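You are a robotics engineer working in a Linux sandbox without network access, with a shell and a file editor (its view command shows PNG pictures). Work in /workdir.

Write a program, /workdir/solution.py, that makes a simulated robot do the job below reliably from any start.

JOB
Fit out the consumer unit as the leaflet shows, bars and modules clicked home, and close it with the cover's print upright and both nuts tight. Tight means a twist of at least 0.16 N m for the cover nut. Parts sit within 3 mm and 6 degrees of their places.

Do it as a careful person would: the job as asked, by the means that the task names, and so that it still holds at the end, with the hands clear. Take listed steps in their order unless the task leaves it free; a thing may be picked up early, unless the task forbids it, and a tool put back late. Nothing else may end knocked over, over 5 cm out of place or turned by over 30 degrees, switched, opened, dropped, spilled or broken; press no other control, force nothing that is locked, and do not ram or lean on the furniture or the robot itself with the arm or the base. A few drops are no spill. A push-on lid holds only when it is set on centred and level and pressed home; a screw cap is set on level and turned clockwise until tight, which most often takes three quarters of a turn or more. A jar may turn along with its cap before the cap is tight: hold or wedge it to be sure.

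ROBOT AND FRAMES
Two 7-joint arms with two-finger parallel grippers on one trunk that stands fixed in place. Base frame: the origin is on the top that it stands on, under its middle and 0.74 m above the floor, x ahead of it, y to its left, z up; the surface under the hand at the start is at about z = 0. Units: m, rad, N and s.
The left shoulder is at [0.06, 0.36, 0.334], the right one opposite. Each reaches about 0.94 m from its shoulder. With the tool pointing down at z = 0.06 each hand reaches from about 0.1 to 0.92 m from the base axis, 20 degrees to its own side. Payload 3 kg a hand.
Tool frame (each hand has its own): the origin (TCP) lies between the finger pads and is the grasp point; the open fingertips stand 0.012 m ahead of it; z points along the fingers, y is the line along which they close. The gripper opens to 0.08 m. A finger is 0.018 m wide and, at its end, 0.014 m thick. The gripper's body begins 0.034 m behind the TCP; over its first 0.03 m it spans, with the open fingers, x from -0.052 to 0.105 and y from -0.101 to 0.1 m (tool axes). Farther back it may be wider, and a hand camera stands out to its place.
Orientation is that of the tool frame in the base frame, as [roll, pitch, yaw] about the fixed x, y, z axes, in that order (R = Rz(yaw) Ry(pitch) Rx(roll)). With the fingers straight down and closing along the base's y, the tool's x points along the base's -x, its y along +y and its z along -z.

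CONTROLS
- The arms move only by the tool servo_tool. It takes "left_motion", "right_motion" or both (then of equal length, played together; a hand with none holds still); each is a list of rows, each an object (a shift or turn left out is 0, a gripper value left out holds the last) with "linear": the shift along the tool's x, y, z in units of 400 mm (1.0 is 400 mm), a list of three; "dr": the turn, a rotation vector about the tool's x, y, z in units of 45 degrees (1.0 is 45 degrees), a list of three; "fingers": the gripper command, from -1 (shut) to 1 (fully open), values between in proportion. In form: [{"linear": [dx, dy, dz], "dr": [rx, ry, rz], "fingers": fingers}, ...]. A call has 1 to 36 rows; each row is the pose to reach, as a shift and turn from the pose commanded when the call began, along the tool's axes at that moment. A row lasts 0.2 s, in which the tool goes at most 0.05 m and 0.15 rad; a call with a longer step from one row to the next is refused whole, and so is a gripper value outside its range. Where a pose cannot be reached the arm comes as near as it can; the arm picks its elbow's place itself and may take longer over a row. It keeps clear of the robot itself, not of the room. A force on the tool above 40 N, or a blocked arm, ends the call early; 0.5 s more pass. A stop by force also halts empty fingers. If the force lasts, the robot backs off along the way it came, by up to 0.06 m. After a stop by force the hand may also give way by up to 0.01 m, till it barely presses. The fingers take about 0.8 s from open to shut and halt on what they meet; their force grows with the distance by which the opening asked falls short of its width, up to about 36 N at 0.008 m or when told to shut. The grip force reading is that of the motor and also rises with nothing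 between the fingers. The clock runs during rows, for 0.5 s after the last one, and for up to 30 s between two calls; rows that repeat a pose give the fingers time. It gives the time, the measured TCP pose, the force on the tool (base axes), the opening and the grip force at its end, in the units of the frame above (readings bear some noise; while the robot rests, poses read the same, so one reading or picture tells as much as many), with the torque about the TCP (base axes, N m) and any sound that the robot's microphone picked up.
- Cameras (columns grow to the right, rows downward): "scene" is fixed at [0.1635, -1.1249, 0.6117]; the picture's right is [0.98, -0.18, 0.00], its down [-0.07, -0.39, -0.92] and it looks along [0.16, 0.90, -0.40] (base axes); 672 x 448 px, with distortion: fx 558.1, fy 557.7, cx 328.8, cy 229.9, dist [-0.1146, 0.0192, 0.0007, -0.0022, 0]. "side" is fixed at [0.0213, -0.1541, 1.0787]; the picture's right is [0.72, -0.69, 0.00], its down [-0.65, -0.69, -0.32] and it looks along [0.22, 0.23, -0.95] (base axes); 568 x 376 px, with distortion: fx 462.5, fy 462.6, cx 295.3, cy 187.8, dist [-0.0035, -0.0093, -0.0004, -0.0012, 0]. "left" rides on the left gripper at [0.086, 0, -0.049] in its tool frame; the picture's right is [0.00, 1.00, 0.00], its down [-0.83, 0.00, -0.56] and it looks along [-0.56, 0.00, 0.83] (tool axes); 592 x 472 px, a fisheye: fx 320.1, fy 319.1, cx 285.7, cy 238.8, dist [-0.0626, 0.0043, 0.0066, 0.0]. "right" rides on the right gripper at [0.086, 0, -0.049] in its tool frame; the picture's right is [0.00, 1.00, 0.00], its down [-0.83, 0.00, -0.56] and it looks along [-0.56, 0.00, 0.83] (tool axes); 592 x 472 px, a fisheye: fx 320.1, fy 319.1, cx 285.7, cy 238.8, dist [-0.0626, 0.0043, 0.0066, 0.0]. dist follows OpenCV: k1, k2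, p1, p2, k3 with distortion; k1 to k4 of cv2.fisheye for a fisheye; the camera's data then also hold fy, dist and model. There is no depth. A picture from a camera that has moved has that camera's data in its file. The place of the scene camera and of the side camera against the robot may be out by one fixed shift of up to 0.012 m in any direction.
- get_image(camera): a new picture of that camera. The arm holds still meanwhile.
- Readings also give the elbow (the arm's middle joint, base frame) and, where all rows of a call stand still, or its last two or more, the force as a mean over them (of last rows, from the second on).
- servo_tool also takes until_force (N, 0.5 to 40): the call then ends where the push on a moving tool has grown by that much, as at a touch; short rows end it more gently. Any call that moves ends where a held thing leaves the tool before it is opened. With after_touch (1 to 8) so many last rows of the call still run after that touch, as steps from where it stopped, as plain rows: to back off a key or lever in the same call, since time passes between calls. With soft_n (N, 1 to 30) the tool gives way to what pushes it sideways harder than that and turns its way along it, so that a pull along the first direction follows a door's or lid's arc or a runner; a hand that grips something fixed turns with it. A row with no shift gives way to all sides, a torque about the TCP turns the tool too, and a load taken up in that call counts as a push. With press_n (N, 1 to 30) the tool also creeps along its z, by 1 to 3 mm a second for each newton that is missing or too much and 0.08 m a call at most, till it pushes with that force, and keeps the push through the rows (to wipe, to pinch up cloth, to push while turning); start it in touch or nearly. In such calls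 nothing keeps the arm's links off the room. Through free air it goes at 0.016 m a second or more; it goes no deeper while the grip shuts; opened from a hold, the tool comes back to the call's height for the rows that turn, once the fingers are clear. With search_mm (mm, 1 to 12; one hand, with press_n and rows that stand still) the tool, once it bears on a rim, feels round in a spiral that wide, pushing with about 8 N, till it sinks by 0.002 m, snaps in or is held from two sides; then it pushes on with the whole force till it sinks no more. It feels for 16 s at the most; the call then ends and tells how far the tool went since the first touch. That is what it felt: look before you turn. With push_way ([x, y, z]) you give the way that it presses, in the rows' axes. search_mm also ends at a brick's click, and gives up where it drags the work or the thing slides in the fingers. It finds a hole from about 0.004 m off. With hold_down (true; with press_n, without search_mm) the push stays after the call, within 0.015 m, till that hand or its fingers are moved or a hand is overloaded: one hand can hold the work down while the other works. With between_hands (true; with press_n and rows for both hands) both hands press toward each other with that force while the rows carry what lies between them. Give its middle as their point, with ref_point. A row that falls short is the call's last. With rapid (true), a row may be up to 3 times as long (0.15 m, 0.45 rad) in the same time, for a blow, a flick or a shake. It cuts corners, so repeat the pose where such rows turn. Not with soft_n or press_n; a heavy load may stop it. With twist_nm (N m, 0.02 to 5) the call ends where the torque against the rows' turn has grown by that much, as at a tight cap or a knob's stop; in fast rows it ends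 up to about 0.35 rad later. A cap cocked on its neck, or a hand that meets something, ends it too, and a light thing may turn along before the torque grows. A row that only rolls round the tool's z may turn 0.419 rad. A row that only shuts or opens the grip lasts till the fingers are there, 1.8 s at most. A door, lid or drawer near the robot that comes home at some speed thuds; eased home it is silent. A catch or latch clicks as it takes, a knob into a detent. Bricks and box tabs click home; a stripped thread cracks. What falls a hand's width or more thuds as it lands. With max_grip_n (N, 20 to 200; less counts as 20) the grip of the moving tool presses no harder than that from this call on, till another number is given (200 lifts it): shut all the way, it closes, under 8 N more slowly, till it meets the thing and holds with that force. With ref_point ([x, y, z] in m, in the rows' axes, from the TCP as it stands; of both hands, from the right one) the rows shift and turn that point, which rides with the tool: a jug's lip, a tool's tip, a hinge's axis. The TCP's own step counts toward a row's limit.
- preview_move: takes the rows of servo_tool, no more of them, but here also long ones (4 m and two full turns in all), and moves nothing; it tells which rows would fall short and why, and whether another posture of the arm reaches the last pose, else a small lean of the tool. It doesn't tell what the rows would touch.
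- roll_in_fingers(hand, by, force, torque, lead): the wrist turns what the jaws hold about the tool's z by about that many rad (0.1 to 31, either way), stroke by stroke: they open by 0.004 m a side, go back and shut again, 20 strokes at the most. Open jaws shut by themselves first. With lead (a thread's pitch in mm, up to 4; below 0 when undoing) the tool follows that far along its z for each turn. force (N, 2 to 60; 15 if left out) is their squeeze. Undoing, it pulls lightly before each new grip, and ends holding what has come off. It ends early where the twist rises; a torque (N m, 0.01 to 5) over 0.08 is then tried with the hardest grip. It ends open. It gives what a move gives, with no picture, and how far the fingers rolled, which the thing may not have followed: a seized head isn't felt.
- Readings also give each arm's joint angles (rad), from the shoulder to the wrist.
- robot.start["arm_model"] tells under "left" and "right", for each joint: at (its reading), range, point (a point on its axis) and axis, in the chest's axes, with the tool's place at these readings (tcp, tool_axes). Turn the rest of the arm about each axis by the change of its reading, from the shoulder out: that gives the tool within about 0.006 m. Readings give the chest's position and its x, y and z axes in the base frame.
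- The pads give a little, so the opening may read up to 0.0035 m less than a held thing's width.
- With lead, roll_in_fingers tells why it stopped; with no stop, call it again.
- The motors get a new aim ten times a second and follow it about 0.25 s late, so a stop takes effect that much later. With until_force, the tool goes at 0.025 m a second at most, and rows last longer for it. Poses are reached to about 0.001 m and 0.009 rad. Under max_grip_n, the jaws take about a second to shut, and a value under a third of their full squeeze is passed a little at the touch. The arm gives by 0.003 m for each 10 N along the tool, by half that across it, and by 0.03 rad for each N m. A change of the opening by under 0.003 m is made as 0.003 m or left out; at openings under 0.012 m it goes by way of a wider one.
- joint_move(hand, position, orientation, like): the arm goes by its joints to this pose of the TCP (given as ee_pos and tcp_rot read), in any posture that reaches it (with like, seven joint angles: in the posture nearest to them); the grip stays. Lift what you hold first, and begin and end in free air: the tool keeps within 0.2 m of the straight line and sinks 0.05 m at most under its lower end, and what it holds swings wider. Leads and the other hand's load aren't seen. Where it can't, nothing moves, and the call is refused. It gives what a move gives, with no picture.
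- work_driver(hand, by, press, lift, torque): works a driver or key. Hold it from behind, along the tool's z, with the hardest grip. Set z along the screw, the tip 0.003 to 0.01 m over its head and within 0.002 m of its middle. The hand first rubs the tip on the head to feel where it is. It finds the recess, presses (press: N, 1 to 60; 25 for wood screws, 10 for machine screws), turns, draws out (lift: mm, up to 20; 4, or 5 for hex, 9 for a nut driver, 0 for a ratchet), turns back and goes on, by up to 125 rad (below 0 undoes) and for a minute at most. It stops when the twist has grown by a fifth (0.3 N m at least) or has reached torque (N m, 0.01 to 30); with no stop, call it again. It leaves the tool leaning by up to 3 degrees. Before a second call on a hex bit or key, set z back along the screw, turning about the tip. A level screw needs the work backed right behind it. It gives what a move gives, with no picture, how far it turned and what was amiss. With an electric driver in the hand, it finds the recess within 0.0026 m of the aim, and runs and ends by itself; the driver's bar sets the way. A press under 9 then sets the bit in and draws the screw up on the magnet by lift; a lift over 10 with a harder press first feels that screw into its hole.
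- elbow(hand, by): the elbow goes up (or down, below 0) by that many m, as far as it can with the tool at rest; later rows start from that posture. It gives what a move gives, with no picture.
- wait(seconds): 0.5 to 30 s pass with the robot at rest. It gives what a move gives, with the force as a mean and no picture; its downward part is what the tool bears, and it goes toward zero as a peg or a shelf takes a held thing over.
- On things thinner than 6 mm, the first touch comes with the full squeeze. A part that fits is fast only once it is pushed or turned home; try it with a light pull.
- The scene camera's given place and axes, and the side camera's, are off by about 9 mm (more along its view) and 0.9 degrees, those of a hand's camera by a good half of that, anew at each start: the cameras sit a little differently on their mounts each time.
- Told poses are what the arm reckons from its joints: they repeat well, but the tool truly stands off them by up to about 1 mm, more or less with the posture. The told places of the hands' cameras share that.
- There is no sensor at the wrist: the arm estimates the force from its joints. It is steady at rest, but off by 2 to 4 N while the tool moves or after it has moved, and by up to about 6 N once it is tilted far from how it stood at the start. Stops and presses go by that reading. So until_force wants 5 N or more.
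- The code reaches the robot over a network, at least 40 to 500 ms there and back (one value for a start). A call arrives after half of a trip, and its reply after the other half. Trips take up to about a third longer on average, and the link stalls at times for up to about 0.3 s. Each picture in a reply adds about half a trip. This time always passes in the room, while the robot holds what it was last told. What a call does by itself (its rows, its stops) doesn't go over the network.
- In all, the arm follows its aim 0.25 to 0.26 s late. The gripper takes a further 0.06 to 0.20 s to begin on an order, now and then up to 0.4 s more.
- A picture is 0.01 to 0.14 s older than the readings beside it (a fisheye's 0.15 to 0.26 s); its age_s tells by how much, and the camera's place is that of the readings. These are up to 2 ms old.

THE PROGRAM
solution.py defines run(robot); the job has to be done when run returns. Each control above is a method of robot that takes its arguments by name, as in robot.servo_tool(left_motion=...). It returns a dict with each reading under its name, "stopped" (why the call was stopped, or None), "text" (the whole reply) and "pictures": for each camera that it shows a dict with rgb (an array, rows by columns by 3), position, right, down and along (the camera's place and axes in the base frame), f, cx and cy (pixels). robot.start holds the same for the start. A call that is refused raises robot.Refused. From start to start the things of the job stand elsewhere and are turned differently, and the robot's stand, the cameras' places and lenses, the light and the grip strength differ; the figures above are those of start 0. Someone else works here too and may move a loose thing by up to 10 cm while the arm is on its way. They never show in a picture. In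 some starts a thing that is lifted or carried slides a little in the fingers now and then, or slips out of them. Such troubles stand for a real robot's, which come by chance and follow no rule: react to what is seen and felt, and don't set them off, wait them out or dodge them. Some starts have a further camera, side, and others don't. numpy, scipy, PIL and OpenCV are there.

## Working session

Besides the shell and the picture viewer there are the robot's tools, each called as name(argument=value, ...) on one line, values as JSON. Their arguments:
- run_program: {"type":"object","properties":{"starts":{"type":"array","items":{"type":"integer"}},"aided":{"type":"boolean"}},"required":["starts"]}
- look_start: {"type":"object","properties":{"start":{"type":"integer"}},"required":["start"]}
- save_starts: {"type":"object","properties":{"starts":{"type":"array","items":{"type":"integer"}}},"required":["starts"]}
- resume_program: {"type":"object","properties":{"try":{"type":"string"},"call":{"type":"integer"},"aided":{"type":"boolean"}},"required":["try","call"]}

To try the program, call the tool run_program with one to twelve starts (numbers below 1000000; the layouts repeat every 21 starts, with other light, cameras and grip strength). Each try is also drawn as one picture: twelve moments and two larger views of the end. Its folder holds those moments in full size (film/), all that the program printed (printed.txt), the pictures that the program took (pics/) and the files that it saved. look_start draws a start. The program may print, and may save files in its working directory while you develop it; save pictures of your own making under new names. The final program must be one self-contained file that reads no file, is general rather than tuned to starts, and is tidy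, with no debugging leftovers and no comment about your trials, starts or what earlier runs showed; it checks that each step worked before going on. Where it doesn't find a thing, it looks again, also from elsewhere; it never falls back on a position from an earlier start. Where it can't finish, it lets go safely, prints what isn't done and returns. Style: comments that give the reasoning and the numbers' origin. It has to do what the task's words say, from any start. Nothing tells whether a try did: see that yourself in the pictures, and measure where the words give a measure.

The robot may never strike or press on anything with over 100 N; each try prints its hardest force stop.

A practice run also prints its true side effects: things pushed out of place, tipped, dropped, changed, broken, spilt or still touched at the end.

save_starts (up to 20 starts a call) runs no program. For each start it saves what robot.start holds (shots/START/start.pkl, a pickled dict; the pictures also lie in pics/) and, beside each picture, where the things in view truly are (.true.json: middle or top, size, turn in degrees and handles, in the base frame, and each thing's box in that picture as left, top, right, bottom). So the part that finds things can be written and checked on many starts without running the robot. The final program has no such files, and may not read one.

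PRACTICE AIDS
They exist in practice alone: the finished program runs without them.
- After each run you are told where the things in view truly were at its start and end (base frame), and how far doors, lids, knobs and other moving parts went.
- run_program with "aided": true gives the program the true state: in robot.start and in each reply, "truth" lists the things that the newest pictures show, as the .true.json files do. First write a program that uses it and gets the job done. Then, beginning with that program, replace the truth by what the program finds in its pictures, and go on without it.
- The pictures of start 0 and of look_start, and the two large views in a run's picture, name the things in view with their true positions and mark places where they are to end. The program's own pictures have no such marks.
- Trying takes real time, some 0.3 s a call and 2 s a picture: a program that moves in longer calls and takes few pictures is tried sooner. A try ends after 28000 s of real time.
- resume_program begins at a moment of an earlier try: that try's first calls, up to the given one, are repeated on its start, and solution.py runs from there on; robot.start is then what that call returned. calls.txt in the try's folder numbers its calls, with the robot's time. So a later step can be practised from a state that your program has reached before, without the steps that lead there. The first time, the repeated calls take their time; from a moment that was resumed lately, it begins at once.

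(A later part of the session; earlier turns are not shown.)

```bash
cd /workdir; cat src/f_arm.py src/g_cell.py src/h_survey.py
```

```text
# ---------------------------------------------------------------- moving an arm

PARKED = np.array([-1.4, -0.3, 0.0, 1.9, 0.0, 1.54, 0.0])  # high up and swung out to its own side
SELF_GAP = 0.027  # the robot itself refuses to come nearer than about 25 mm to its own body
ROOM_GAP = 0.012
WORLD = np.eye(4)


class Arm:
    def __init__(self, cell, side):
        self.cell, self.side, self.chain = cell, side, Chain(cell.robot.start, side)
        self.mount, self.white = np.eye(4), np.full(3, 150.0)
        self.load = self.held = self.width = None  # the thing in the fingers, its pose in the tool frame, their opening
        self.note(cell.robot.start)
        self.aim = self.tool

    def note(self, reply):
        self.q = np.array(reply[self.side + '_joint angles'])
        self.tool = pose(reply[self.side + '_ee_pos'], Rotation.from_euler('xyz', reply[self.side + '_tcp_rot']).as_matrix())
        self.force = np.array(reply[self.side + '_ft_force'])
        self.torque = np.array(reply[self.side + '_ft_torque'])
        self.opening = reply[self.side + '_gripper_width']

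    @property
    def other(self):
        return next(arm for arm in self.cell.arms if arm is not self)

    def look(self):
        """A picture at rest; the fisheye's pictures are up to 0.26 s old, so the arm first waits."""
        self.cell.call('wait', seconds=0.5)
        picture = self.cell.robot.get_image(camera=self.side)['pictures'][self.side]
        return View(picture, self.tool, self.opening, self.mount, self.white)

    # ----- planning

    def burden(self):
        fingers = balls(finger_balls(self.opening))
        return fingers if self.load is None else np.r_[fingers, self.load.shape.wire(self.held)]

    def spare(self, q, extra, low=False, beside=None):
        """How much room each posture leaves beyond what it needs; `low` lets the hand go down among the things."""
        body = self.chain.body(q, extra)
        if beside is None:
            beside = PARKED if self.other.load is None else self.other.q
        neighbour = np.concatenate(self.other.chain.body(np.array([beside]), balls(finger_balls(OPEN))), axis=1)
        moving = np.concatenate(body[1:4] if low else body[1:], axis=1)
        return np.minimum.reduce([self.chain.own_gap(body) - SELF_GAP, 0.2 * (self.chain.slack(q) - 0.04),
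                                  ball_gap(np.concatenate(body[1:], axis=1), neighbour) - SELF_GAP,
                                  box_gap(moving, self.cell.keep_out()) - ROOM_GAP])

    def ranked(self, T, extra, low=False):
        """The clear postures for a pose with their costs, best first: arm in one plane, room to spare."""
        q = self.chain.postures(T)
        if not len(q):
            return []
        spare = self.spare(q, extra, low)
        cost = 8 * (np.abs(q[:, 2]) + np.abs(q[:, 4])) + 3 * np.abs(q[:, 6]) + 800 * np.clip(0.02 - spare, 0, 1)
        cost += 15 * (np.abs(q[:, 4]) > np.pi / 2)  # a wrist turned over takes a wide swing to turn back
        return [(cost[i], q[i]) for i in np.argsort(cost) if spare[i] > 0]

    def clear_along(self, q, poses, opening):
        """For each of some low poses in turn, whether the arm gets there from q with room to spare."""
        for T in poses:
            q = self.chain.follow(self.chain.follow(q, T), T)
            yield self.spare(q[None], balls(finger_balls(opening)), low=True)[0] > 0

    def route(self, goal):
        """Postures up to `goal` between which the joints can move straight, by trees grown from both ends."""
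        def spare(q):
            return self.spare(q, self.burden(), beside=self.other.q)

        least = min(0, spare(np.array([self.q, goal])).min()) - 0.001

        def joined(a, b):
            line = np.linspace(a, b, int(np.abs(a - b).max() / 0.03) + 2)
            return spare(line[::6]).min() > least and spare(line).min() > least

        def length(path):
            return np.linalg.norm(np.diff(path, axis=0) * [2, 2, 2, 2, 1, 1, 0.5], axis=1).sum()

        if joined(self.q, goal):
            return [goal]
        dice, trees = np.random.default_rng(0), ([[self.q]], [[goal]])
        for scatter in np.linspace(0.15, 1.0, 12):
            vias = self.q + (goal - self.q) * dice.random((150, 1)) + dice.normal(size=(150, 7)) * scatter
            vias = vias[spare(vias) > 0.005]
            for via in sorted(vias, key=lambda q: length([self.q, q, goal]))[:20]:
                links = [next((path + [via] for path in sorted(tree, key=lambda p: length(p + [via]))[:4]
                               if joined(path[-1], via)), None) for tree in trees]
                if all(links):
                    return links[0][1:] + links[1][-2::-1]
                for tree, link in zip(trees, links):
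                    tree += [link] if link else []
        raise NoWay(f'the {self.side} arm has no clear way')

    # ----- moving

    def travel(self, goal):
        """Through free air to a posture. Legs that bow much, or that the robot refuses, are cut in two."""
        ahead = self.route(goal)
        while ahead:
            q = ahead[0]
            line = np.array([self.chain.tool(p)[:3, 3] for p in np.linspace(self.q, q, 9)])
            bow = np.linalg.norm(line - np.linspace(line[0], line[-1], 9), axis=1).max()
            if bow < 0.12 and line[:, 2].min() > line[[0, -1], 2].min() - 0.03 and self.swing(q):
                ahead.pop(0)
            elif np.abs(q - self.q).max() > 0.15:
                ahead.insert(0, (self.q + q) / 2)
            else:
                raise NoWay(f'the {self.side} arm refuses to go on')

    def swing(self, q):
        T = self.chain.tool(q)
        try:
            self.cell.call('joint_move', hand=self.side, position=T[:3, 3].tolist(), like=q.tolist(),
                           orientation=Rotation.from_matrix(T[:3, :3]).as_euler('xyz').tolist())
        except Trouble:
            return False
        self.aim = T
        self.check_arrival(0.008)
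        return True

    def check_arrival(self, within):
        miss = untwist(inv(self.aim) @ self.tool)
        if self.cell.stopped or np.linalg.norm(miss[:3]) > within or np.linalg.norm(miss[3:]) > 0.05:
            self.aim = self.tool
            raise Trouble(self.cell.stopped or f'the {self.side} hand did not get where it was sent')

    def travel_to(self, T):
        options = self.ranked(T, self.burden())
        if not options:
            raise Trouble(f'the {self.side} arm cannot reach a pose')
        self.travel(min(options, key=lambda o: o[0] + 3 * np.abs(o[1] - self.q).sum())[1])

    def park(self):
        if np.abs(self.q - PARKED).max() > 0.15:
            self.travel(PARKED)

    def take_over(self):
        """Only one arm works at a time; the other is parked well out of its way."""
        self.other.park()

    def row(self, T, opening=None):
        change = untwist(inv(self.aim) @ T)
        row = {'linear': (change[:3] / 0.4).tolist(), 'dr': (change[3:] / (45 * DEG)).tolist()}
        return row if opening is None else {**row, 'fingers': float(np.clip(opening / 0.04 - 1, -1, 1))}

    def reaches(self, poses):
        reply = self.cell.robot.preview_move(**{self.side + '_motion': [self.row(T) for T in poses]})
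        return 'fall short' not in reply['text']

    def play(self, poses, opening=None, **options):
        """One row for each pose, in calls of 36. Returns why the robot stopped on the way, or None."""
        for first in range(0, len(poses), 36):
            part = poses[first:first + 36]
            self.cell.call('servo_tool', **{self.side + '_motion': [self.row(T, opening) for T in part]}, **options)
            self.aim = self.tool if self.cell.stopped else part[-1]
            if self.cell.stopped:
                break
        return self.cell.stopped

    def go(self, T, step=0.02, turn_step=0.1, **options):
        """Straight to a pose, at most `step` a row."""
        change = untwist(inv(self.aim) @ T)
        count = int(max(np.linalg.norm(change[:3]) / step, np.linalg.norm(change[3:]) / turn_step)) + 1
        return self.play([self.aim @ twist(change * i / count) for i in range(1, count + 1)], **options)

    def move(self, T, **options):
        """As go, where nothing should be in the way."""
        self.go(T, **options)
        self.check_arrival(0.003)

    def grip(self, opening, **options):
        self.go(self.aim, opening=opening, **options)


# ---------------------------------------------------------------- the work place

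class Thing:
    def __init__(self, kind, T):
        self.kind, self.shape, self.T, self.seated = kind, SHAPES[kind], T, False


class Cell:
    """The robot and what it knows of the things before it."""

    def __init__(self, robot):
        self.robot, self.stopped, self.heard = robot, None, ''
        self.arms = self.left, self.right = Arm(self, 'left'), Arm(self, 'right')
        self.unit, self.table, self.things, self.last_seen = None, None, [], []

    def call(self, control, **arguments):
        try:
            reply = getattr(self.robot, control)(**arguments)
        except self.robot.Refused as refusal:
            raise Trouble(f'{control} was refused: {refusal}')
        for arm in self.arms:
            arm.note(reply)
        self.stopped = reply['stopped']
        self.heard += str(reply.get('heard') or '')
        return reply

    def lose(self, thing):
        self.things.remove(thing)
        self.last_seen.append(thing.T[:2, 3])

    def note_table(self):
        """The table is convex, so it lies under everything between the things and the arms that stand on it."""
        feet = [shape.wire(T)[:, :2] for shape, T in self.scene()] + [arm.chain.shoulder[None, :2] for arm in self.arms]
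        self.table = cv2.convexHull(np.concatenate(feet).astype(np.float32))

    def furniture(self):
        """Table, wall, the mast between the arms, the leaflet's stand, which leans back behind the unit, and the
        corners beyond the table's ends, where the room's posts stand. The unit is within 0.1 m of the middle."""
        fixed = [solid(WORLD, -300, 900, -900, 900, -100, 0), solid(WORLD, 750, 900, -900, 900, 0, 1500),
                 solid(WORLD, -200, 85, -55, 55, 0, 150), solid(WORLD, -400, 20, -45, 45, 0, 1500)]
        y, doubt = (0, 110) if self.unit is None else (self.unit[1, 3], 0)
        return fixed + [solid(pose((0.53, y, 0), turn(1, 34 * DEG)), 0, 200, -220 - doubt, 220 + doubt, -30, 345),
                        solid(pose((0, y, 0)), 590, 900, -1200, doubt - 610, 0, 1500),
                        solid(pose((0, y, 0)), 590, 900, 610 - doubt, 1200, 0, 1500)]

    def keep_out(self):
        """What a travelling arm stays clear of: the furniture, the loose things' height, the unit with its cover."""
        solids = self.furniture() + [solid(WORLD, -300, 900, -900, 900, -100, 75)]
        return solids if self.unit is None else solids + [solid(self.unit, -150, 150, -95, 95, 0, 102)]

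    def scene(self, without=None):
        """What the pictures should show, as (shape, pose)."""
        things = [(t.shape, t.T) for t in self.things if t is not without]
        return things if self.unit is None or without == 'unit' else things + [(SHAPES['unit'], self.unit)]

    def solids(self, without=None):
        return self.furniture() + [s for shape, T in self.scene(without) for s in shape.solids(T)]


# ---------------------------------------------------------------- looking round

CAMERA, GAZE = np.array([0.086, 0, -0.049]), np.array([-0.56, 0, 0.83])  # in the tool frame, as the robot's data give them
AREA = (0.08, -0.70), (0.68, 0.70)  # the part of the table that the hands can work on
# Camera places for the left arm (mirrored for the right): each spot of AREA is seen from at least three.
LOOKOUTS = [(0.40, 0.10), (0.22, 0.08), (0.25, 0.27), (0.42, 0.30), (0.44, 0.50), (0.24, 0.50)]


def viewpoint(target, distance, yaw, lean):
    R = downward(yaw, lean)
    return pose(np.asarray(target) - R @ (CAMERA + distance * GAZE), R)


def look_from(arm, poses):
    """A view from the first of some poses that the arm can get to."""
    for T in poses:
        if arm.ranked(T, arm.burden()):
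            arm.travel_to(T)
            return arm.look()
    raise Trouble(f'the {arm.side} arm cannot get to a place to look from')


def look_down(arm, x, y, height=0.33):
    """With the camera's side toward the arm's own base and leaning by 34 degrees, the camera looks straight down."""
    inward = np.arctan2(arm.chain.shoulder[1] - y, arm.chain.shoulder[0] - x)
    return look_from(arm, (viewpoint((x, y, height + dz), 0, inward + swing * DEG, lean * DEG)
                           for dz in (0, 0.06) for lean in (30, 15, 45) for swing in (0, 45, -45)))


def find_unit(cell):
    """The strip and the pockets make the unit unmistakable. The least blue part of a view is wood: a first white."""
    for arm, x, y in ((cell.left, 0.34, 0.05), (cell.left, 0.34, 0.3), (cell.right, 0.34, -0.05), (cell.right, 0.34, -0.3)):
        arm.take_over()
        view = look_down(arm, x, y, 0.38)
        colours = view.rgb[view.clear > 0]
        blueness = colours[:, 2] / (colours[:, 0] + 1)
        arm.white = np.median(colours[blueness < np.percentile(blueness, 40)], axis=0) / PAINT['wood']
        view.correct(arm.mount, arm.white)
        T = next(Plan([view], (0.1, y - 0.35), (0.62, y + 0.35)).candidates(SHAPES['unit'], WORLD, cell.furniture()[2:4]))[1]
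        T, support = fit([view], SHAPES['unit'], T, [], (0.008, 0.008, 0.008, 0.01, 0.01, 0.05), (7, 5, 3, 2))
        if support > 0.6:
            return flat(*T[:2, 3], yaw_of(T))
    raise Trouble('the consumer unit is nowhere to be seen')


def floor_colour(view, unit):
    """The colour of the case's floor, in the free lanes on both sides of the rail."""
    points = np.array([(x, y, 15) for x in range(-110, 111, 5) for y in (-40, -35, -30, 30, 35, 40)]) * MM
    pixels = view.project(apply(unit, points))[None]
    return np.median(sample(view.rgb, pixels)[sample(view.clear, pixels) > 0], axis=0)


def calibrate(arm):
    """Find how the camera sits on the hand: the unit must come out level and in one place from every side."""
    cell, shape = arm.cell, SHAPES['unit']
    middle, yaw = apply(cell.unit, (0, 0, 0.02)), yaw_of(cell.unit)
    views = [look_from(arm, (viewpoint(middle, distance + far, yaw + (side + swing) * DEG, lean * DEG)
                             for far in (0, 0.04, 0.08) for swing in (0, 20, -20)))
             for side, distance, lean in ((0, 0.21, 0), (-45, 0.27, 30), (-90, 0.21, 5), (-135, 0.27, 30), (180, 0.21, 0))]
    for needed, span in ((2, 18), (3, 6), (4, 3)):
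        steps = np.arange(-span, span + 1, 3)
        arm.white = np.median([floor_colour(view, cell.unit) for view in views], axis=0)
        sights = []
        for view in views:
            view.correct(arm.mount, arm.white)
            T = scan([view], shape, cell.unit, [], grid(steps, steps, steps[::2], yaw=(-1, 1)), 4)
            T, support = fit([view], shape, T, [], [0.006] * 3 + [0.02] * 3, (7, 5, 3, 2, 1.5))
            if support > 0.7:
                sights.append((view.told, inv(view.T) @ T))
        if len(sights) < needed:
            raise Trouble(f'the {arm.side} camera does not see the unit well enough')

        def misses(v):
            # The arm's poses are good to about 0.5 mm and 0.004 rad; the mount is off by about 6 mm and 0.01 rad.
            off = [untwist(inv(cell.unit @ flat(*v[6:])) @ told @ twist(v[:6]) @ seen) for told, seen in sights]
            return np.r_[(np.array(off) / ([0.0005] * 3 + [0.004] * 3)).ravel(), v[:6] / ([0.006] * 3 + [0.01] * 3)]

        v = least_squares(misses, np.zeros(9), loss='soft_l1', x_scale=0.001).x
        arm.mount, cell.unit = twist(v[:6]), cell.unit @ flat(*v[6:])
    return views


def sweep(arm, shift=0.0):
    return [look_down(arm, x + shift, (y + shift) * np.sign(arm.chain.shoulder[1])) for x, y in LOOKOUTS]


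WANTED = ['cover', 'neutral', 'earth'] + [colour for colour, _ in ROW] + ['comb', 'inlet', 'inlet', 'nut', 'nut']
ON_TABLE = (0.004, 0.004, 0.0007, 0.004, 0.004, 0.1)  # how far a thing that stands on the table may be off


def best_views(views, T, count=3):
    """The nearest views that show a place."""
    shown = [v for v in views if sample(v.clear, v.project(T[None, None, :3, 3]))[0, 0] > 0.5]
    return sorted(shown, key=lambda v: np.linalg.norm(v.eye - T[:3, 3]))[:count]


def refine(views, shape, T, others, span=4.5):
    """The exact pose of a thing on the table near T, and the share of its edges that the views have there."""
    frame, steps = pose(T[:3, 3]), np.arange(-span, span + 0.1, 1.5)
    T = scan(views, shape, T, others, grid(steps, steps, yaw=range(-9, 10, 3)), 2.5, frame)
    return fit(views, shape, T, others, ON_TABLE, (3, 2, 1.5), pose(T[:3, 3]))


def take_stock(cell, views, area=AREA):
    """Add to the known things those that are still missing and that the views show."""
    plan = Plan(views, *area)
    for kind in dict.fromkeys(WANTED):
        count = missing(cell).count(kind)
        shape, found = SHAPES[kind], []
        rest = pose((0, 0, 0.005)) if kind == 'comb' else WORLD
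        taken = cell.furniture()[1:] + [s.bounds(T) for s, T in cell.scene()]
        for score, T in itertools.islice(plan.candidates(shape, rest, taken), 25 if count else 0):
            chosen = apart(found)[:count]
            if score < 0.4 or (len(chosen) == count and score < 0.88 * min(f[1] for f in chosen)):
                break
            T, support = refine(best_views(views, T), shape, T, cell.scene())
            if support > (0.35 if kind == 'nut' else 0.55):
                found.append((score * support, score, T))
        cell.things += [Thing(kind, T) for *_, T in apart(found)[:count]]


def apart(found):
    """Of findings (merit, ..., pose) for one place, only the best."""
    kept = []
    for finding in sorted(found, key=lambda f: -f[0]):
        if all(np.linalg.norm(finding[-1][:2, 3] - other[-1][:2, 3]) > 0.018 for other in kept):
            kept.append(finding)
    return kept


def missing(cell):
    return [kind for kind in dict.fromkeys(WANTED) for _ in range(WANTED.count(kind) - sum(t.kind == kind for t in cell.things))]


def survey(cell):
    cell.unit = find_unit(cell)
    views = []
    for arm in cell.arms:
        arm.take_over()
        calibrate(arm)
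        views += sweep(arm)
    take_stock(cell, views)
    cell.note_table()


def find_again(cell):
    """Look for what is missing: round the places where it was last seen, then all over the table from new places."""
    while cell.last_seen:
        x, y = np.clip(cell.last_seen.pop(), *AREA)
        arm = cell.left if y > 0 else cell.right
        arm.take_over()
        views = [look_down(arm, max(x + dx, 0.25), y + dy, 0.3) for dx, dy in ((0.05, 0), (-0.03, 0.07), (-0.03, -0.07))]
        take_stock(cell, views, np.clip([(x - 0.18, y - 0.18), (x + 0.18, y + 0.18)], *AREA))
    for shift in (0.03, -0.02):
        views = []
        for arm in cell.arms if missing(cell) else ():
            arm.take_over()
            views += sweep(arm, shift)
        if views:
            take_stock(cell, views)
```

```bash
cd /workdir; cat src/i_grasp.py src/j_handle.py
```

```text
# ---------------------------------------------------------------- choosing a grasp

RELEASE = 5 * MM  # how much wider than a thing the jaws open to let go of it in a tight place
DIP = 9  # degrees by which the comb goes in aslant


class Grasp:
    """The tool's pose in a thing's frame, the thing's width there and the opening to come with (mm)."""

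    def __init__(self, cost, point, yaw, lean, width, opening, seats=True, skew=0):
        self.cost, self.seats = cost, seats  # seats: the thing may go home in this grasp, if there is room for the hand
        self.G = pose(np.array(point) * MM, downward((yaw + skew) * DEG, lean * DEG))
        self.held = inv(pose(self.G[:3, 3], downward(yaw * DEG, lean * DEG)))  # jaws that close askew turn it into line
        self.width, self.opening = width * MM, opening * MM


def grasps(kind):
    """Ways to hold a thing, the plainest first. The odd ones serve only to move it out of a corner."""
    found = []
    for yaw, lean in itertools.product((0, 180), (0, 15, -15, 30, -30, 45, -45, 60, -60)):
        cost = 0.6 * abs(lean)
        aside = np.sin(lean * DEG) * (1 if yaw else -1)  # how far the hand leans over to the thing's right
        drop = 12 * np.cos(lean * DEG) + 9 * abs(aside)  # the fingers' lowest corner below the TCP
        if kind in MODULES:
            # By the nose, 3 mm above the shoulders, with the fingers clear of the neighbour on the left.
            wide = kind in ('red', 'yellow')
            x = 3 * (not wide) + 7 * aside
            found.append(Grasp(cost, (x, 0, SHOULDER + 3 + drop), yaw, lean, 45, 58, -0.1 < aside < 0.6))
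            if abs(lean) > 40:
                found.append(Grasp(cost + 5, (np.sign(aside) * (8 + 9 * wide), 0, SHOULDER + 2 + drop), yaw, lean, 45, 58, False))
            width = 35.6 if wide else 17.6
            found += [Grasp(40 + cost + 0.3 * abs(y), (0, y, z), yaw + 90, lean, width, width + 12, False)
                      for y, z in ((0, 58), (15, 58), (-15, 58), (30, 38), (-30, 38))]
        elif kind in BARS and abs(lean) <= 30:
            # Low on the plastic, or by the brass where the hand must stay high. Off the middle a bar would droop.
            found += [Grasp(cost, (0, 0, 4.5 + drop), yaw, lean, 14, 28), Grasp(cost + 20, (0, 0, 15.5 + drop), yaw, lean, 8, 22)]
        elif kind == 'inlet':
            for skew in (0, 25, -25):
                found += [Grasp(cost + abs(skew), (0, 0, 12 + drop), yaw, lean, 13.6, 28 + 0.5 * abs(skew),
                                skew == 0 and abs(lean) <= 30, skew),
                          Grasp(cost + 15 + 1.5 * abs(skew), (0, 0, 12 + drop), yaw + 90, lean, 30.4, 46, False, 0.6 * skew)]
        elif kind == 'comb' and lean == 0:
            # Near one end and by the top 7 mm, so that the far end dips when the hand is upright.
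            found += [Grasp(0, (end * 38, 0, 26), yaw, end * DIP * (1 if yaw else -1), 8, 24) for end in (-1, 1)]
        elif kind == 'cover' and abs(lean) <= 30:
            found += [Grasp(cost, (0, y, COVER_TOP + 2.5 + drop), yaw, lean, 12, 30) for y in (-60, 60)]
        elif kind == 'nut' and abs(lean) <= 30:
            found += [Grasp(cost, (0, 0, 8 + drop), yaw + swing, lean, 19.5, 34, lean == 0) for swing in range(0, 180, 30)]
    return sorted(found, key=lambda g: g.cost)


def hand_gap(poses, opening, solids):
    poses = np.array(poses)
    return box_gap(carry_balls(poses[:, :3, :3], poses[:, :3, 3], balls(HAND_BALLS + finger_balls(opening))), solids)


def access(arm, T, opening, solids, load, margin=0.002, straight=False):
    """The best way down to the tool pose T and up again: (cost, posture above, pose above), or None.

    `load` are points of what the hand brings or takes, in the tool frame. A `straight` way is upright.
    """
    if hand_gap([T], opening, solids) < margin:
        return None
    fingers = balls(finger_balls(opening))
    outward = (T[:3, 3] - arm.chain.shoulder) * [1, 1, 0]
    ways = [UP] if straight else [UP, UP - 0.7 * T[:3, 2], UP + 0.6 * outward / np.linalg.norm(outward)]
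    options, tried = arm.ranked(T, fingers, low=True), []
    for cost, start in options:
        # From a much twisted posture the servo swings the elbow back, and the tool strays meanwhile.
        twisted = abs(start[2]) + abs(wrap(start[4], np.pi)) > 1.6
        if twisted or len(tried) > 3 or any(np.abs(start - q).max() < 0.3 for q in tried):
            continue
        tried.append(start)
        for way in ways:
            q = start
            for rise in np.arange(0.015, 0.25, 0.015):
                above = moved(T, way / way[2] * rise)
                q = arm.chain.follow(q, above)
                if (arm.spare(q[None], fingers, low=True)[0] < 0 or hand_gap([above], opening, solids) < margin
                        or box_gap(carry_balls(above[None, :3, :3], above[None, :3, 3], load), solids)[0] < -0.001):
                    break
                if rise > 0.055 and arm.spare(q[None], np.r_[fingers, load])[0] > 0.002:
                    return cost + 5 * (way is not UP), q, above
    return None


class Choice:
    """An arm and a grasp for a thing, with the way to it."""

    def __init__(self, cost, arm, grasp, way):
        self.cost, self.arm, self.grasp, self.posture, self.above = cost, arm, grasp, way[1], way[2]


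def twins(kind, T):
    """The poses in which a thing looks and works the same."""
    count = {'nut': 12, 'neutral': 2, 'earth': 2, 'inlet': 2, 'comb': 2}.get(kind, 1)
    return [T @ flat(0, 0, 2 * np.pi * i / count) for i in range(count)]


def delivery(arm, thing, held, width, goals, margin=-0.0005):
    """The best way to bring a held thing down to one of some goals: (cost, posture above, pose above, goal), or None."""
    solids, load = arm.cell.solids(without=thing), thing.shape.wire(held)
    ways = []
    for goal in goals:
        way = access(arm, goal @ inv(held), width, solids, np.zeros((1, 4)), margin, straight=True)
        if way and hand_gap([goal @ inv(held)], width + RELEASE, solids) > margin:
            q, above = way[1:]
            for _ in range(10):
                if arm.spare(q[None], np.r_[balls(finger_balls(width)), load])[0] > 0.002:
                    ways.append((way[0], q, above, goal))
                    break
                above = raised(above, 0.015)
                q = arm.chain.follow(q, above)
    return min(ways, key=lambda w: w[0], default=None)


def choose(cell, thing, T, goal=None, barred=(), limit=np.inf):
    """The best grasp on a thing at T; with a goal, one in which it can also go home there."""
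    solids, best = cell.solids(without=thing), None
    for index, grasp in enumerate(grasps(thing.kind)):
        if grasp.cost > (best.cost if best else limit) - 8:
            break
        for arm in cell.arms:
            key = thing, arm.side, index
            if key in barred or (goal is not None and not grasp.seats):
                continue
            way = access(arm, T @ grasp.G, grasp.opening, solids, thing.shape.wire(grasp.held))
            home = way and (goal is None and (0,) or delivery(arm, thing, grasp.held, grasp.width, twins(thing.kind, goal)))
            if home:
                cost = grasp.cost + way[0] + home[0] + 20 * np.linalg.norm(T[:2, 3] - arm.chain.shoulder[:2])
                if cost < (best.cost if best else limit):
                    best = Choice(cost, arm, grasp, way)
                    best.key = key
    return best


def arcs(T, ahead):
    """Ways for a bar to glide along its own length (`ahead` is 1 or -1) while it turns, as lists of poses."""
    for length, bend in itertools.product(np.arange(0.03, 0.2, 0.03), np.arange(-75, 76, 15) * DEG):
        count = int(length / 0.01)
        half = flat(0, 0, bend / count / 2)
        if abs(bend) < length / 0.07:  # in a tighter curve the end would be dragged sideways
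            yield list(itertools.accumulate([half @ pose((ahead * 0.01, 0, 0)) @ half] * count, np.matmul, initial=T))


def fingerholds(cell, bar, ahead, solids):
    """Ways to set the shut fingertips on a bar's front end, best first: (cost, arm, tool pose on the bar, way down)."""
    found = []
    for yaw, lean in itertools.product(range(0, 360, 15), (55, 50, 45, 35, 20, -20, -30, -40)):
        # The fingertips' lower edge is 9 mm off the tool's axis and 12 mm ahead of the TCP.
        G = pose((ahead * 0.03, 0, 0.022), downward(yaw * DEG, lean * DEG)) @ pose((0.009 * np.sign(lean), 0, -0.012))
        hand = apply(bar.T @ G, balls(HAND_BALLS)[:, :3])
        if min(np.linalg.norm(hand[:, :2] - arm.chain.shoulder[:2], axis=1).min() for arm in cell.arms) < 0.105:
            continue
        for arm in cell.arms:
            way = access(arm, bar.T @ G, SHUT, solids, np.zeros((1, 4)), 0.004)
            if way:
                found.append((way[0] + 0.3 * abs(lean) + 0.3 * abs(yaw % 180 - 90), arm, G, way))
    return sorted(found, key=lambda hold: hold[0])


def glide_plans(cell, bar, goal):
    """A bar that lies across the way to an arm's base leaves no room for the hand's long side. Fingertips on its
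    top can tow it elsewhere; only along its length, or it would topple.

    Yields (arm, the tool's pose on the bar, way down, the bar's poses), the most promising first.
    """
    solids, outline = cell.solids(without=bar), bar.shape.wire(WORLD)[::3]
    bases = np.array([arm.chain.shoulder[:2] for arm in cell.arms])
    ends = []
    for ahead in (-1, 1):
        holds = fingerholds(cell, bar, ahead, solids)
        for path in arcs(bar.T, ahead):
            poses = np.array(path)
            points = carry_balls(poses[:, :3, :3], poses[:, :3, 3], outline)
            room = np.minimum(box_gap(points, solids[1:]), np.linalg.norm(points[..., None, :2] - bases, axis=-1).min(axis=(1, 2)) - 0.075)
            inside = [cv2.pointPolygonTest(cell.table, tuple(map(float, T[:2, 3])), True) for T in (path[0], path[-1])]
            if room.min() > min(room[0] - 0.001, 0.008) and inside[1] > min(inside[0], 0.02):
                sides = apply(path[-1], [(0, -0.1, 0), (0, 0.1, 0), (0, 0, 0)])[:, None, :2]  # the hand will reach so far
                merit = min(np.linalg.norm(sides - bases, axis=-1).min(), 0.15) + 0.5 * min(room[-1], 0.03) - 0.0005 * len(path)
                ends.append((merit, path, holds))
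    for target in (goal, None):
        for _, path, holds in sorted(ends, key=lambda end: -end[0]):
            tows = (hold for hold in holds if hand_gap(path @ hold[2], SHUT, solids).min() > 0.004
                    and all(hold[1].clear_along(hold[3][1], [hold[3][2], *(path @ hold[2])], SHUT)))
            tow = next(tows, None)
            if tow and (target is None or choose(cell, bar, path[-1], target, limit=65)):
                yield tow[1:] + (path,)


# ---------------------------------------------------------------- taking, carrying and putting down

TOUCH = 8  # N: twice the error of the force reading while the arm moves


def sight(arm, thing):
    """Measure a thing on the table afresh from where the arm stands, and see that its neighbours are still there."""
    cell, view = arm.cell, arm.look()
    for other in [t for t in cell.things if not t.seated and np.linalg.norm(t.T[:2, 3] - thing.T[:2, 3]) < 0.13]:
        scene = cell.scene(without=other)
        edges = Edges(view, other.shape, other.T, scene)
        if other is thing or (len(edges.points) > 40 and edges.support(other.T[None], 3)[0] < 0.3):
            T, support = refine([view], other.shape, other.T, scene, span=6)
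            debug(f'sight {other.kind} {support:.2f}', inv(other.T) @ T)
            if support > (0.5 if other is thing else 0.3):
                other.T = T if other is thing else other.T
            else:
                cell.lose(other)
                raise Trouble(f'the {other.kind} is no longer in its place')


def check_load(arm):
    if arm.opening < arm.width - 4 * MM:
        raise Trouble(f'the {arm.load.kind} has slipped out of the fingers')


def pick(choice, thing):
    """False if it turns out that the hand cannot get there that way."""
    arm, grasp = choice.arm, choice.grasp
    arm.take_over()
    try:
        arm.travel(choice.posture)
    except NoWay:
        return False
    if arm.opening < 0.055:
        arm.grip(0.06)
    before = thing.T
    sight(arm, thing)
    T = thing.T @ grasp.G
    way = choice.above[:3, 3] - (before @ grasp.G)[:3, 3]
    above, near = moved(T, way), moved(T, way / way[2] * 0.04)
    if hand_gap([T, near], grasp.opening, arm.cell.solids(without=thing)).min() < 0.0005 or not arm.reaches([above, near, T]):
        return False
    arm.move(above, opening=grasp.opening)
    arm.move(near, step=0.015)
    blocked = arm.go(T, step=0.005, until_force=TOUCH)
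    if not blocked:
        arm.grip(SHUT)
    if blocked or not -4 * MM < arm.opening - grasp.width < 2.5 * MM:
        arm.grip(grasp.opening)
        arm.go(above)
        arm.cell.lose(thing)
        raise Trouble(f'the fingers did not close on the {thing.kind} as they should')
    arm.load, arm.held, arm.width = thing, grasp.held, arm.opening
    arm.move(above, step=0.015)
    check_load(arm)
    return True


def locate_unit(cell, view):
    """The unit as this camera sees it now, so that the camera's and the arm's own errors cancel."""
    fixed = [t for t in cell.things if t.seated and t.kind in MODULES + BARS]
    shape = Shape(np.concatenate([SHAPES['unit'].rows] + [t.shape.shifted((inv(cell.unit) @ t.T)[:3, 3]) for t in fixed]))
    others = [(t.shape, t.T) for t in cell.things if t not in fixed]
    unit, support = fit([view], shape, cell.unit, others, [0.0015] * 3 + [0.004] * 3, (4, 3, 2, 1.5))
    debug(f'unit {support:.2f}', inv(cell.unit) @ unit)
    return unit if support > 0.6 else cell.unit


def observe(arm):
    """From one picture: how the load sits in the fingers, and where the unit is."""
    cell, thing, view = arm.cell, arm.load, arm.look()
    check_load(arm)
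    others, T = cell.scene(without=thing), arm.tool @ arm.held
    # Flat pads leave a thing free only to slide between them and to turn about their common axis.
    slid = scan([view], thing.shape, T, others, grid(x=np.arange(-9, 9.1, 1.5), z=np.arange(-6, 12.1, 1.5), pitch=range(-16, 17, 4)), 3, arm.tool)
    slid, slid_support = fit([view], thing.shape, slid, others, (0.002, 0.0005, 0.002, 0.005, 0.05, 0.005), (5, 3, 2, 1.5), arm.tool)
    T, support = fit([view], thing.shape, T, others, (0.0004, 0.0003, 0.0004, 0.003, 0.005, 0.003), (3, 2, 1.5), arm.tool)
    debug(f'held {thing.kind} {support:.2f}', inv(arm.tool) @ T @ inv(arm.held))
    debug(f'slid {thing.kind} {slid_support:.2f}', inv(arm.tool) @ slid @ inv(arm.held))
    if slid_support > support + 0.15:
        T, support = slid, slid_support
    if support < 0.45:
        raise Trouble(f'the {thing.kind} does not sit in the fingers as it should')
    arm.held, thing.T = inv(arm.tool) @ T, T
    return locate_unit(cell, view)


def carry(arm, goals):
    """Bring the load above the one of some equal goals that suits the arm, and return that."""
    way = delivery(arm, arm.load, arm.held, arm.width, goals, margin=-0.002)
    if way is None:
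        raise Trouble(f'the {arm.side} arm cannot bring the {arm.load.kind} there in this grasp')
    arm.travel(way[1])
    check_load(arm)
    return way[3]


def let_go(arm, opening):
    """Take the weight off, open, and rise till the hand is above everything."""
    arm.go(arm.tool)
    arm.load.T = arm.tool @ arm.held
    arm.grip(opening)
    arm.load = None
    withdraw(arm)


def withdraw(arm):
    """Straight up until the hand and its load are above everything."""
    T, q = arm.aim, arm.q
    for _ in range(12):
        if box_gap(arm.chain.body(q[None], arm.burden())[-1], arm.cell.keep_out()[-2:])[0] > ROOM_GAP + 0.003:
            break
        T = raised(T, 0.015)
        q = arm.chain.follow(q, T)
    if T is not arm.aim:
        arm.go(T, step=0.015)


def put_down(arm, spot):
    thing = arm.load
    carry(arm, [spot])
    T = spot @ inv(arm.held)
    arm.move(raised(T, 0.03), step=0.015)
    arm.go(raised(T, -0.002), step=0.003, until_force=TOUCH - 2)
    check_load(arm)
    let_go(arm, arm.width + 12 * MM)
    thing.T = spot


def free_spot(cell, thing, choice, goal, wanted):
    """A clear place on the table to which this grasp can bring a thing, and from which it can go on to its goal."""
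    solids, grasp = cell.solids(without=thing), choice.grasp
    plain, outline = grasps(thing.kind)[0], thing.shape.wire(WORLD)[::3]
    spots = []
    for x, y in itertools.product(np.arange(0.15, 0.5, 0.025), np.arange(-0.5, 0.5, 0.025)):
        inside = cv2.pointPolygonTest(cell.table, (float(x), float(y)), True)
        near = [s for s in solids if np.linalg.norm(s[0][:2, 3] - (x, y)) < np.linalg.norm(s[1]) + 0.2]
        if inside < np.linalg.norm(outline[:, :2], axis=1).max() or box_gap(balls([(x / MM, y / MM, 10, 18)]), near[1:]) < 0:
            continue
        if wanted is not thing and np.linalg.norm(wanted.T[:2, 3] - (x, y)) < 0.15:
            continue
        poses = np.array([flat(x, y, yaw_of(cell.unit) + yaw) for yaw in np.arange(-180, 180, 30) * DEG])
        room = box_gap(carry_balls(poses[:, :3, :3], poses[:, :3, 3], outline), near[1:])
        fits = ((room > 0.014) & (hand_gap(poses @ inv(grasp.held), grasp.width + 12 * MM, near) > 0.002)
                & (hand_gap(poses @ plain.G, plain.opening, near) > 0.002))
        from_bases = min(np.linalg.norm(arm.chain.shoulder[:2] - (x, y)) for arm in cell.arms)
        # Best are roomy places away from the arms' bases that need a short trip and little turning.
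        spots += [(min(r, 0.04) + 0.3 * min(from_bases, 0.28) - 0.03 * np.linalg.norm(thing.T[:2, 3] - (x, y))
                   - 0.008 * abs(wrap(yaw_of(T) - yaw_of(thing.T))), T) for r, T in zip(room[fits], poses[fits])]
    usable = list(itertools.islice((T for _, T in sorted(spots, key=lambda s: -s[0])[:500]
                                    if delivery(choice.arm, thing, grasp.held, grasp.width + 7 * MM, [T], margin=0.002)), 12))
    # Failing a place from which it can go straight on, one will do from which it is easier to take than now.
    for target, limit in ((goal, 35), (goal, 65), (None, min(50, choice.cost - 10))):
        for T in usable:
            if goal is None or choose(cell, thing, T, target, limit=limit):
                return T
    return None


def tow(cell, bar, goal):
    for arm, G, (_, posture, above), path in itertools.islice(glide_plans(cell, bar, goal), 0, 24, 3):
        arm.take_over()
        arm.travel(posture)
        sight(arm, bar)
        tools, above = bar.T @ inv(path[0]) @ path @ G, bar.T @ inv(path[0]) @ above
        debug(f'tow {arm.side} {_fmt(tools[0])} -> {_fmt(tools[-1])}')
        if not arm.reaches([above, *tools]):
            continue
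        way = (above - tools[0])[:3, 3] / (above - tools[0])[2, 3]
        arm.move(above, opening=SHUT)
        arm.move(moved(tools[0], 0.012 * way), step=0.015)
        arm.move(raised(tools[0], 0.004), step=0.004)
        arm.go(raised(tools[0], -0.004), step=0.001, until_force=TOUCH - 2)
        # One more millimetre adds about 4 N, so that the fingertips stay on through the arm's small errors.
        sink = arm.tool[2, 3] - tools[0][2, 3] - MM
        arm.play([raised(T, sink) for T in tools], until_force=25)
        bar.T = flat(*(arm.tool @ inv(G))[:2, 3], yaw_of(arm.tool @ inv(G)))
        withdraw(arm)
        return
    raise Trouble(f'no hand can get at the {bar.kind} bar')


def shift(cell, thing, goal, barred):
    """Stand a thing in a better place; if no hand can get at it, a neighbour that is in the way. False if neither works."""
    def without(other):
        cell.things.remove(other)
        choice = choose(cell, thing, thing.T, barred=barred)
        cell.things.append(other)
        return choice

    near = [t for t in cell.things if not t.seated and t.kind in MODULES + ['inlet'] and t is not thing
            and np.linalg.norm(t.T[:2, 3] - thing.T[:2, 3]) < 0.15]
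    for mover in itertools.chain([thing], filter(without, near)):
        choice = choose(cell, mover, mover.T, barred=barred)
        spot = choice and free_spot(cell, mover, choice, goal if mover is thing else None, thing)
        if spot is not None:
            debug(f'shift {mover.kind} {choice.key[1:]} cost {choice.cost:.0f} {_fmt(mover.T @ choice.grasp.G)} {_fmt(spot)}')
            if pick(choice, mover):
                put_down(choice.arm, spot)
            else:
                barred.add(choice.key)
            return True
    return False


def fetch(cell, kind, goal):
    """Take a thing of this kind so that it can go to `goal`; if none can be taken so, move one to a better place."""
    barred = set()
    for _ in range(8):
        things = [t for t in cell.things if t.kind == kind and not t.seated]
        if not things:
            raise Trouble(f'no loose {kind} is to be seen')
        choice, thing = min(((choose(cell, t, t.T, goal, barred, 65), t) for t in things), key=lambda c: c[0].cost if c[0] else np.inf)
        if choice:
            debug(f'choice {choice.key[1:]} cost {choice.cost:.0f} q {choice.posture.round(1)} {_fmt(thing.T @ choice.grasp.G)}')
            if pick(choice, thing):
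                return choice.arm
            barred.add(choice.key)
        elif kind in BARS:
            tow(cell, thing, goal)
        elif not any(shift(cell, t, goal, barred) for t in things):
            break
    raise Trouble(f'no hand can get at the {kind}')
```

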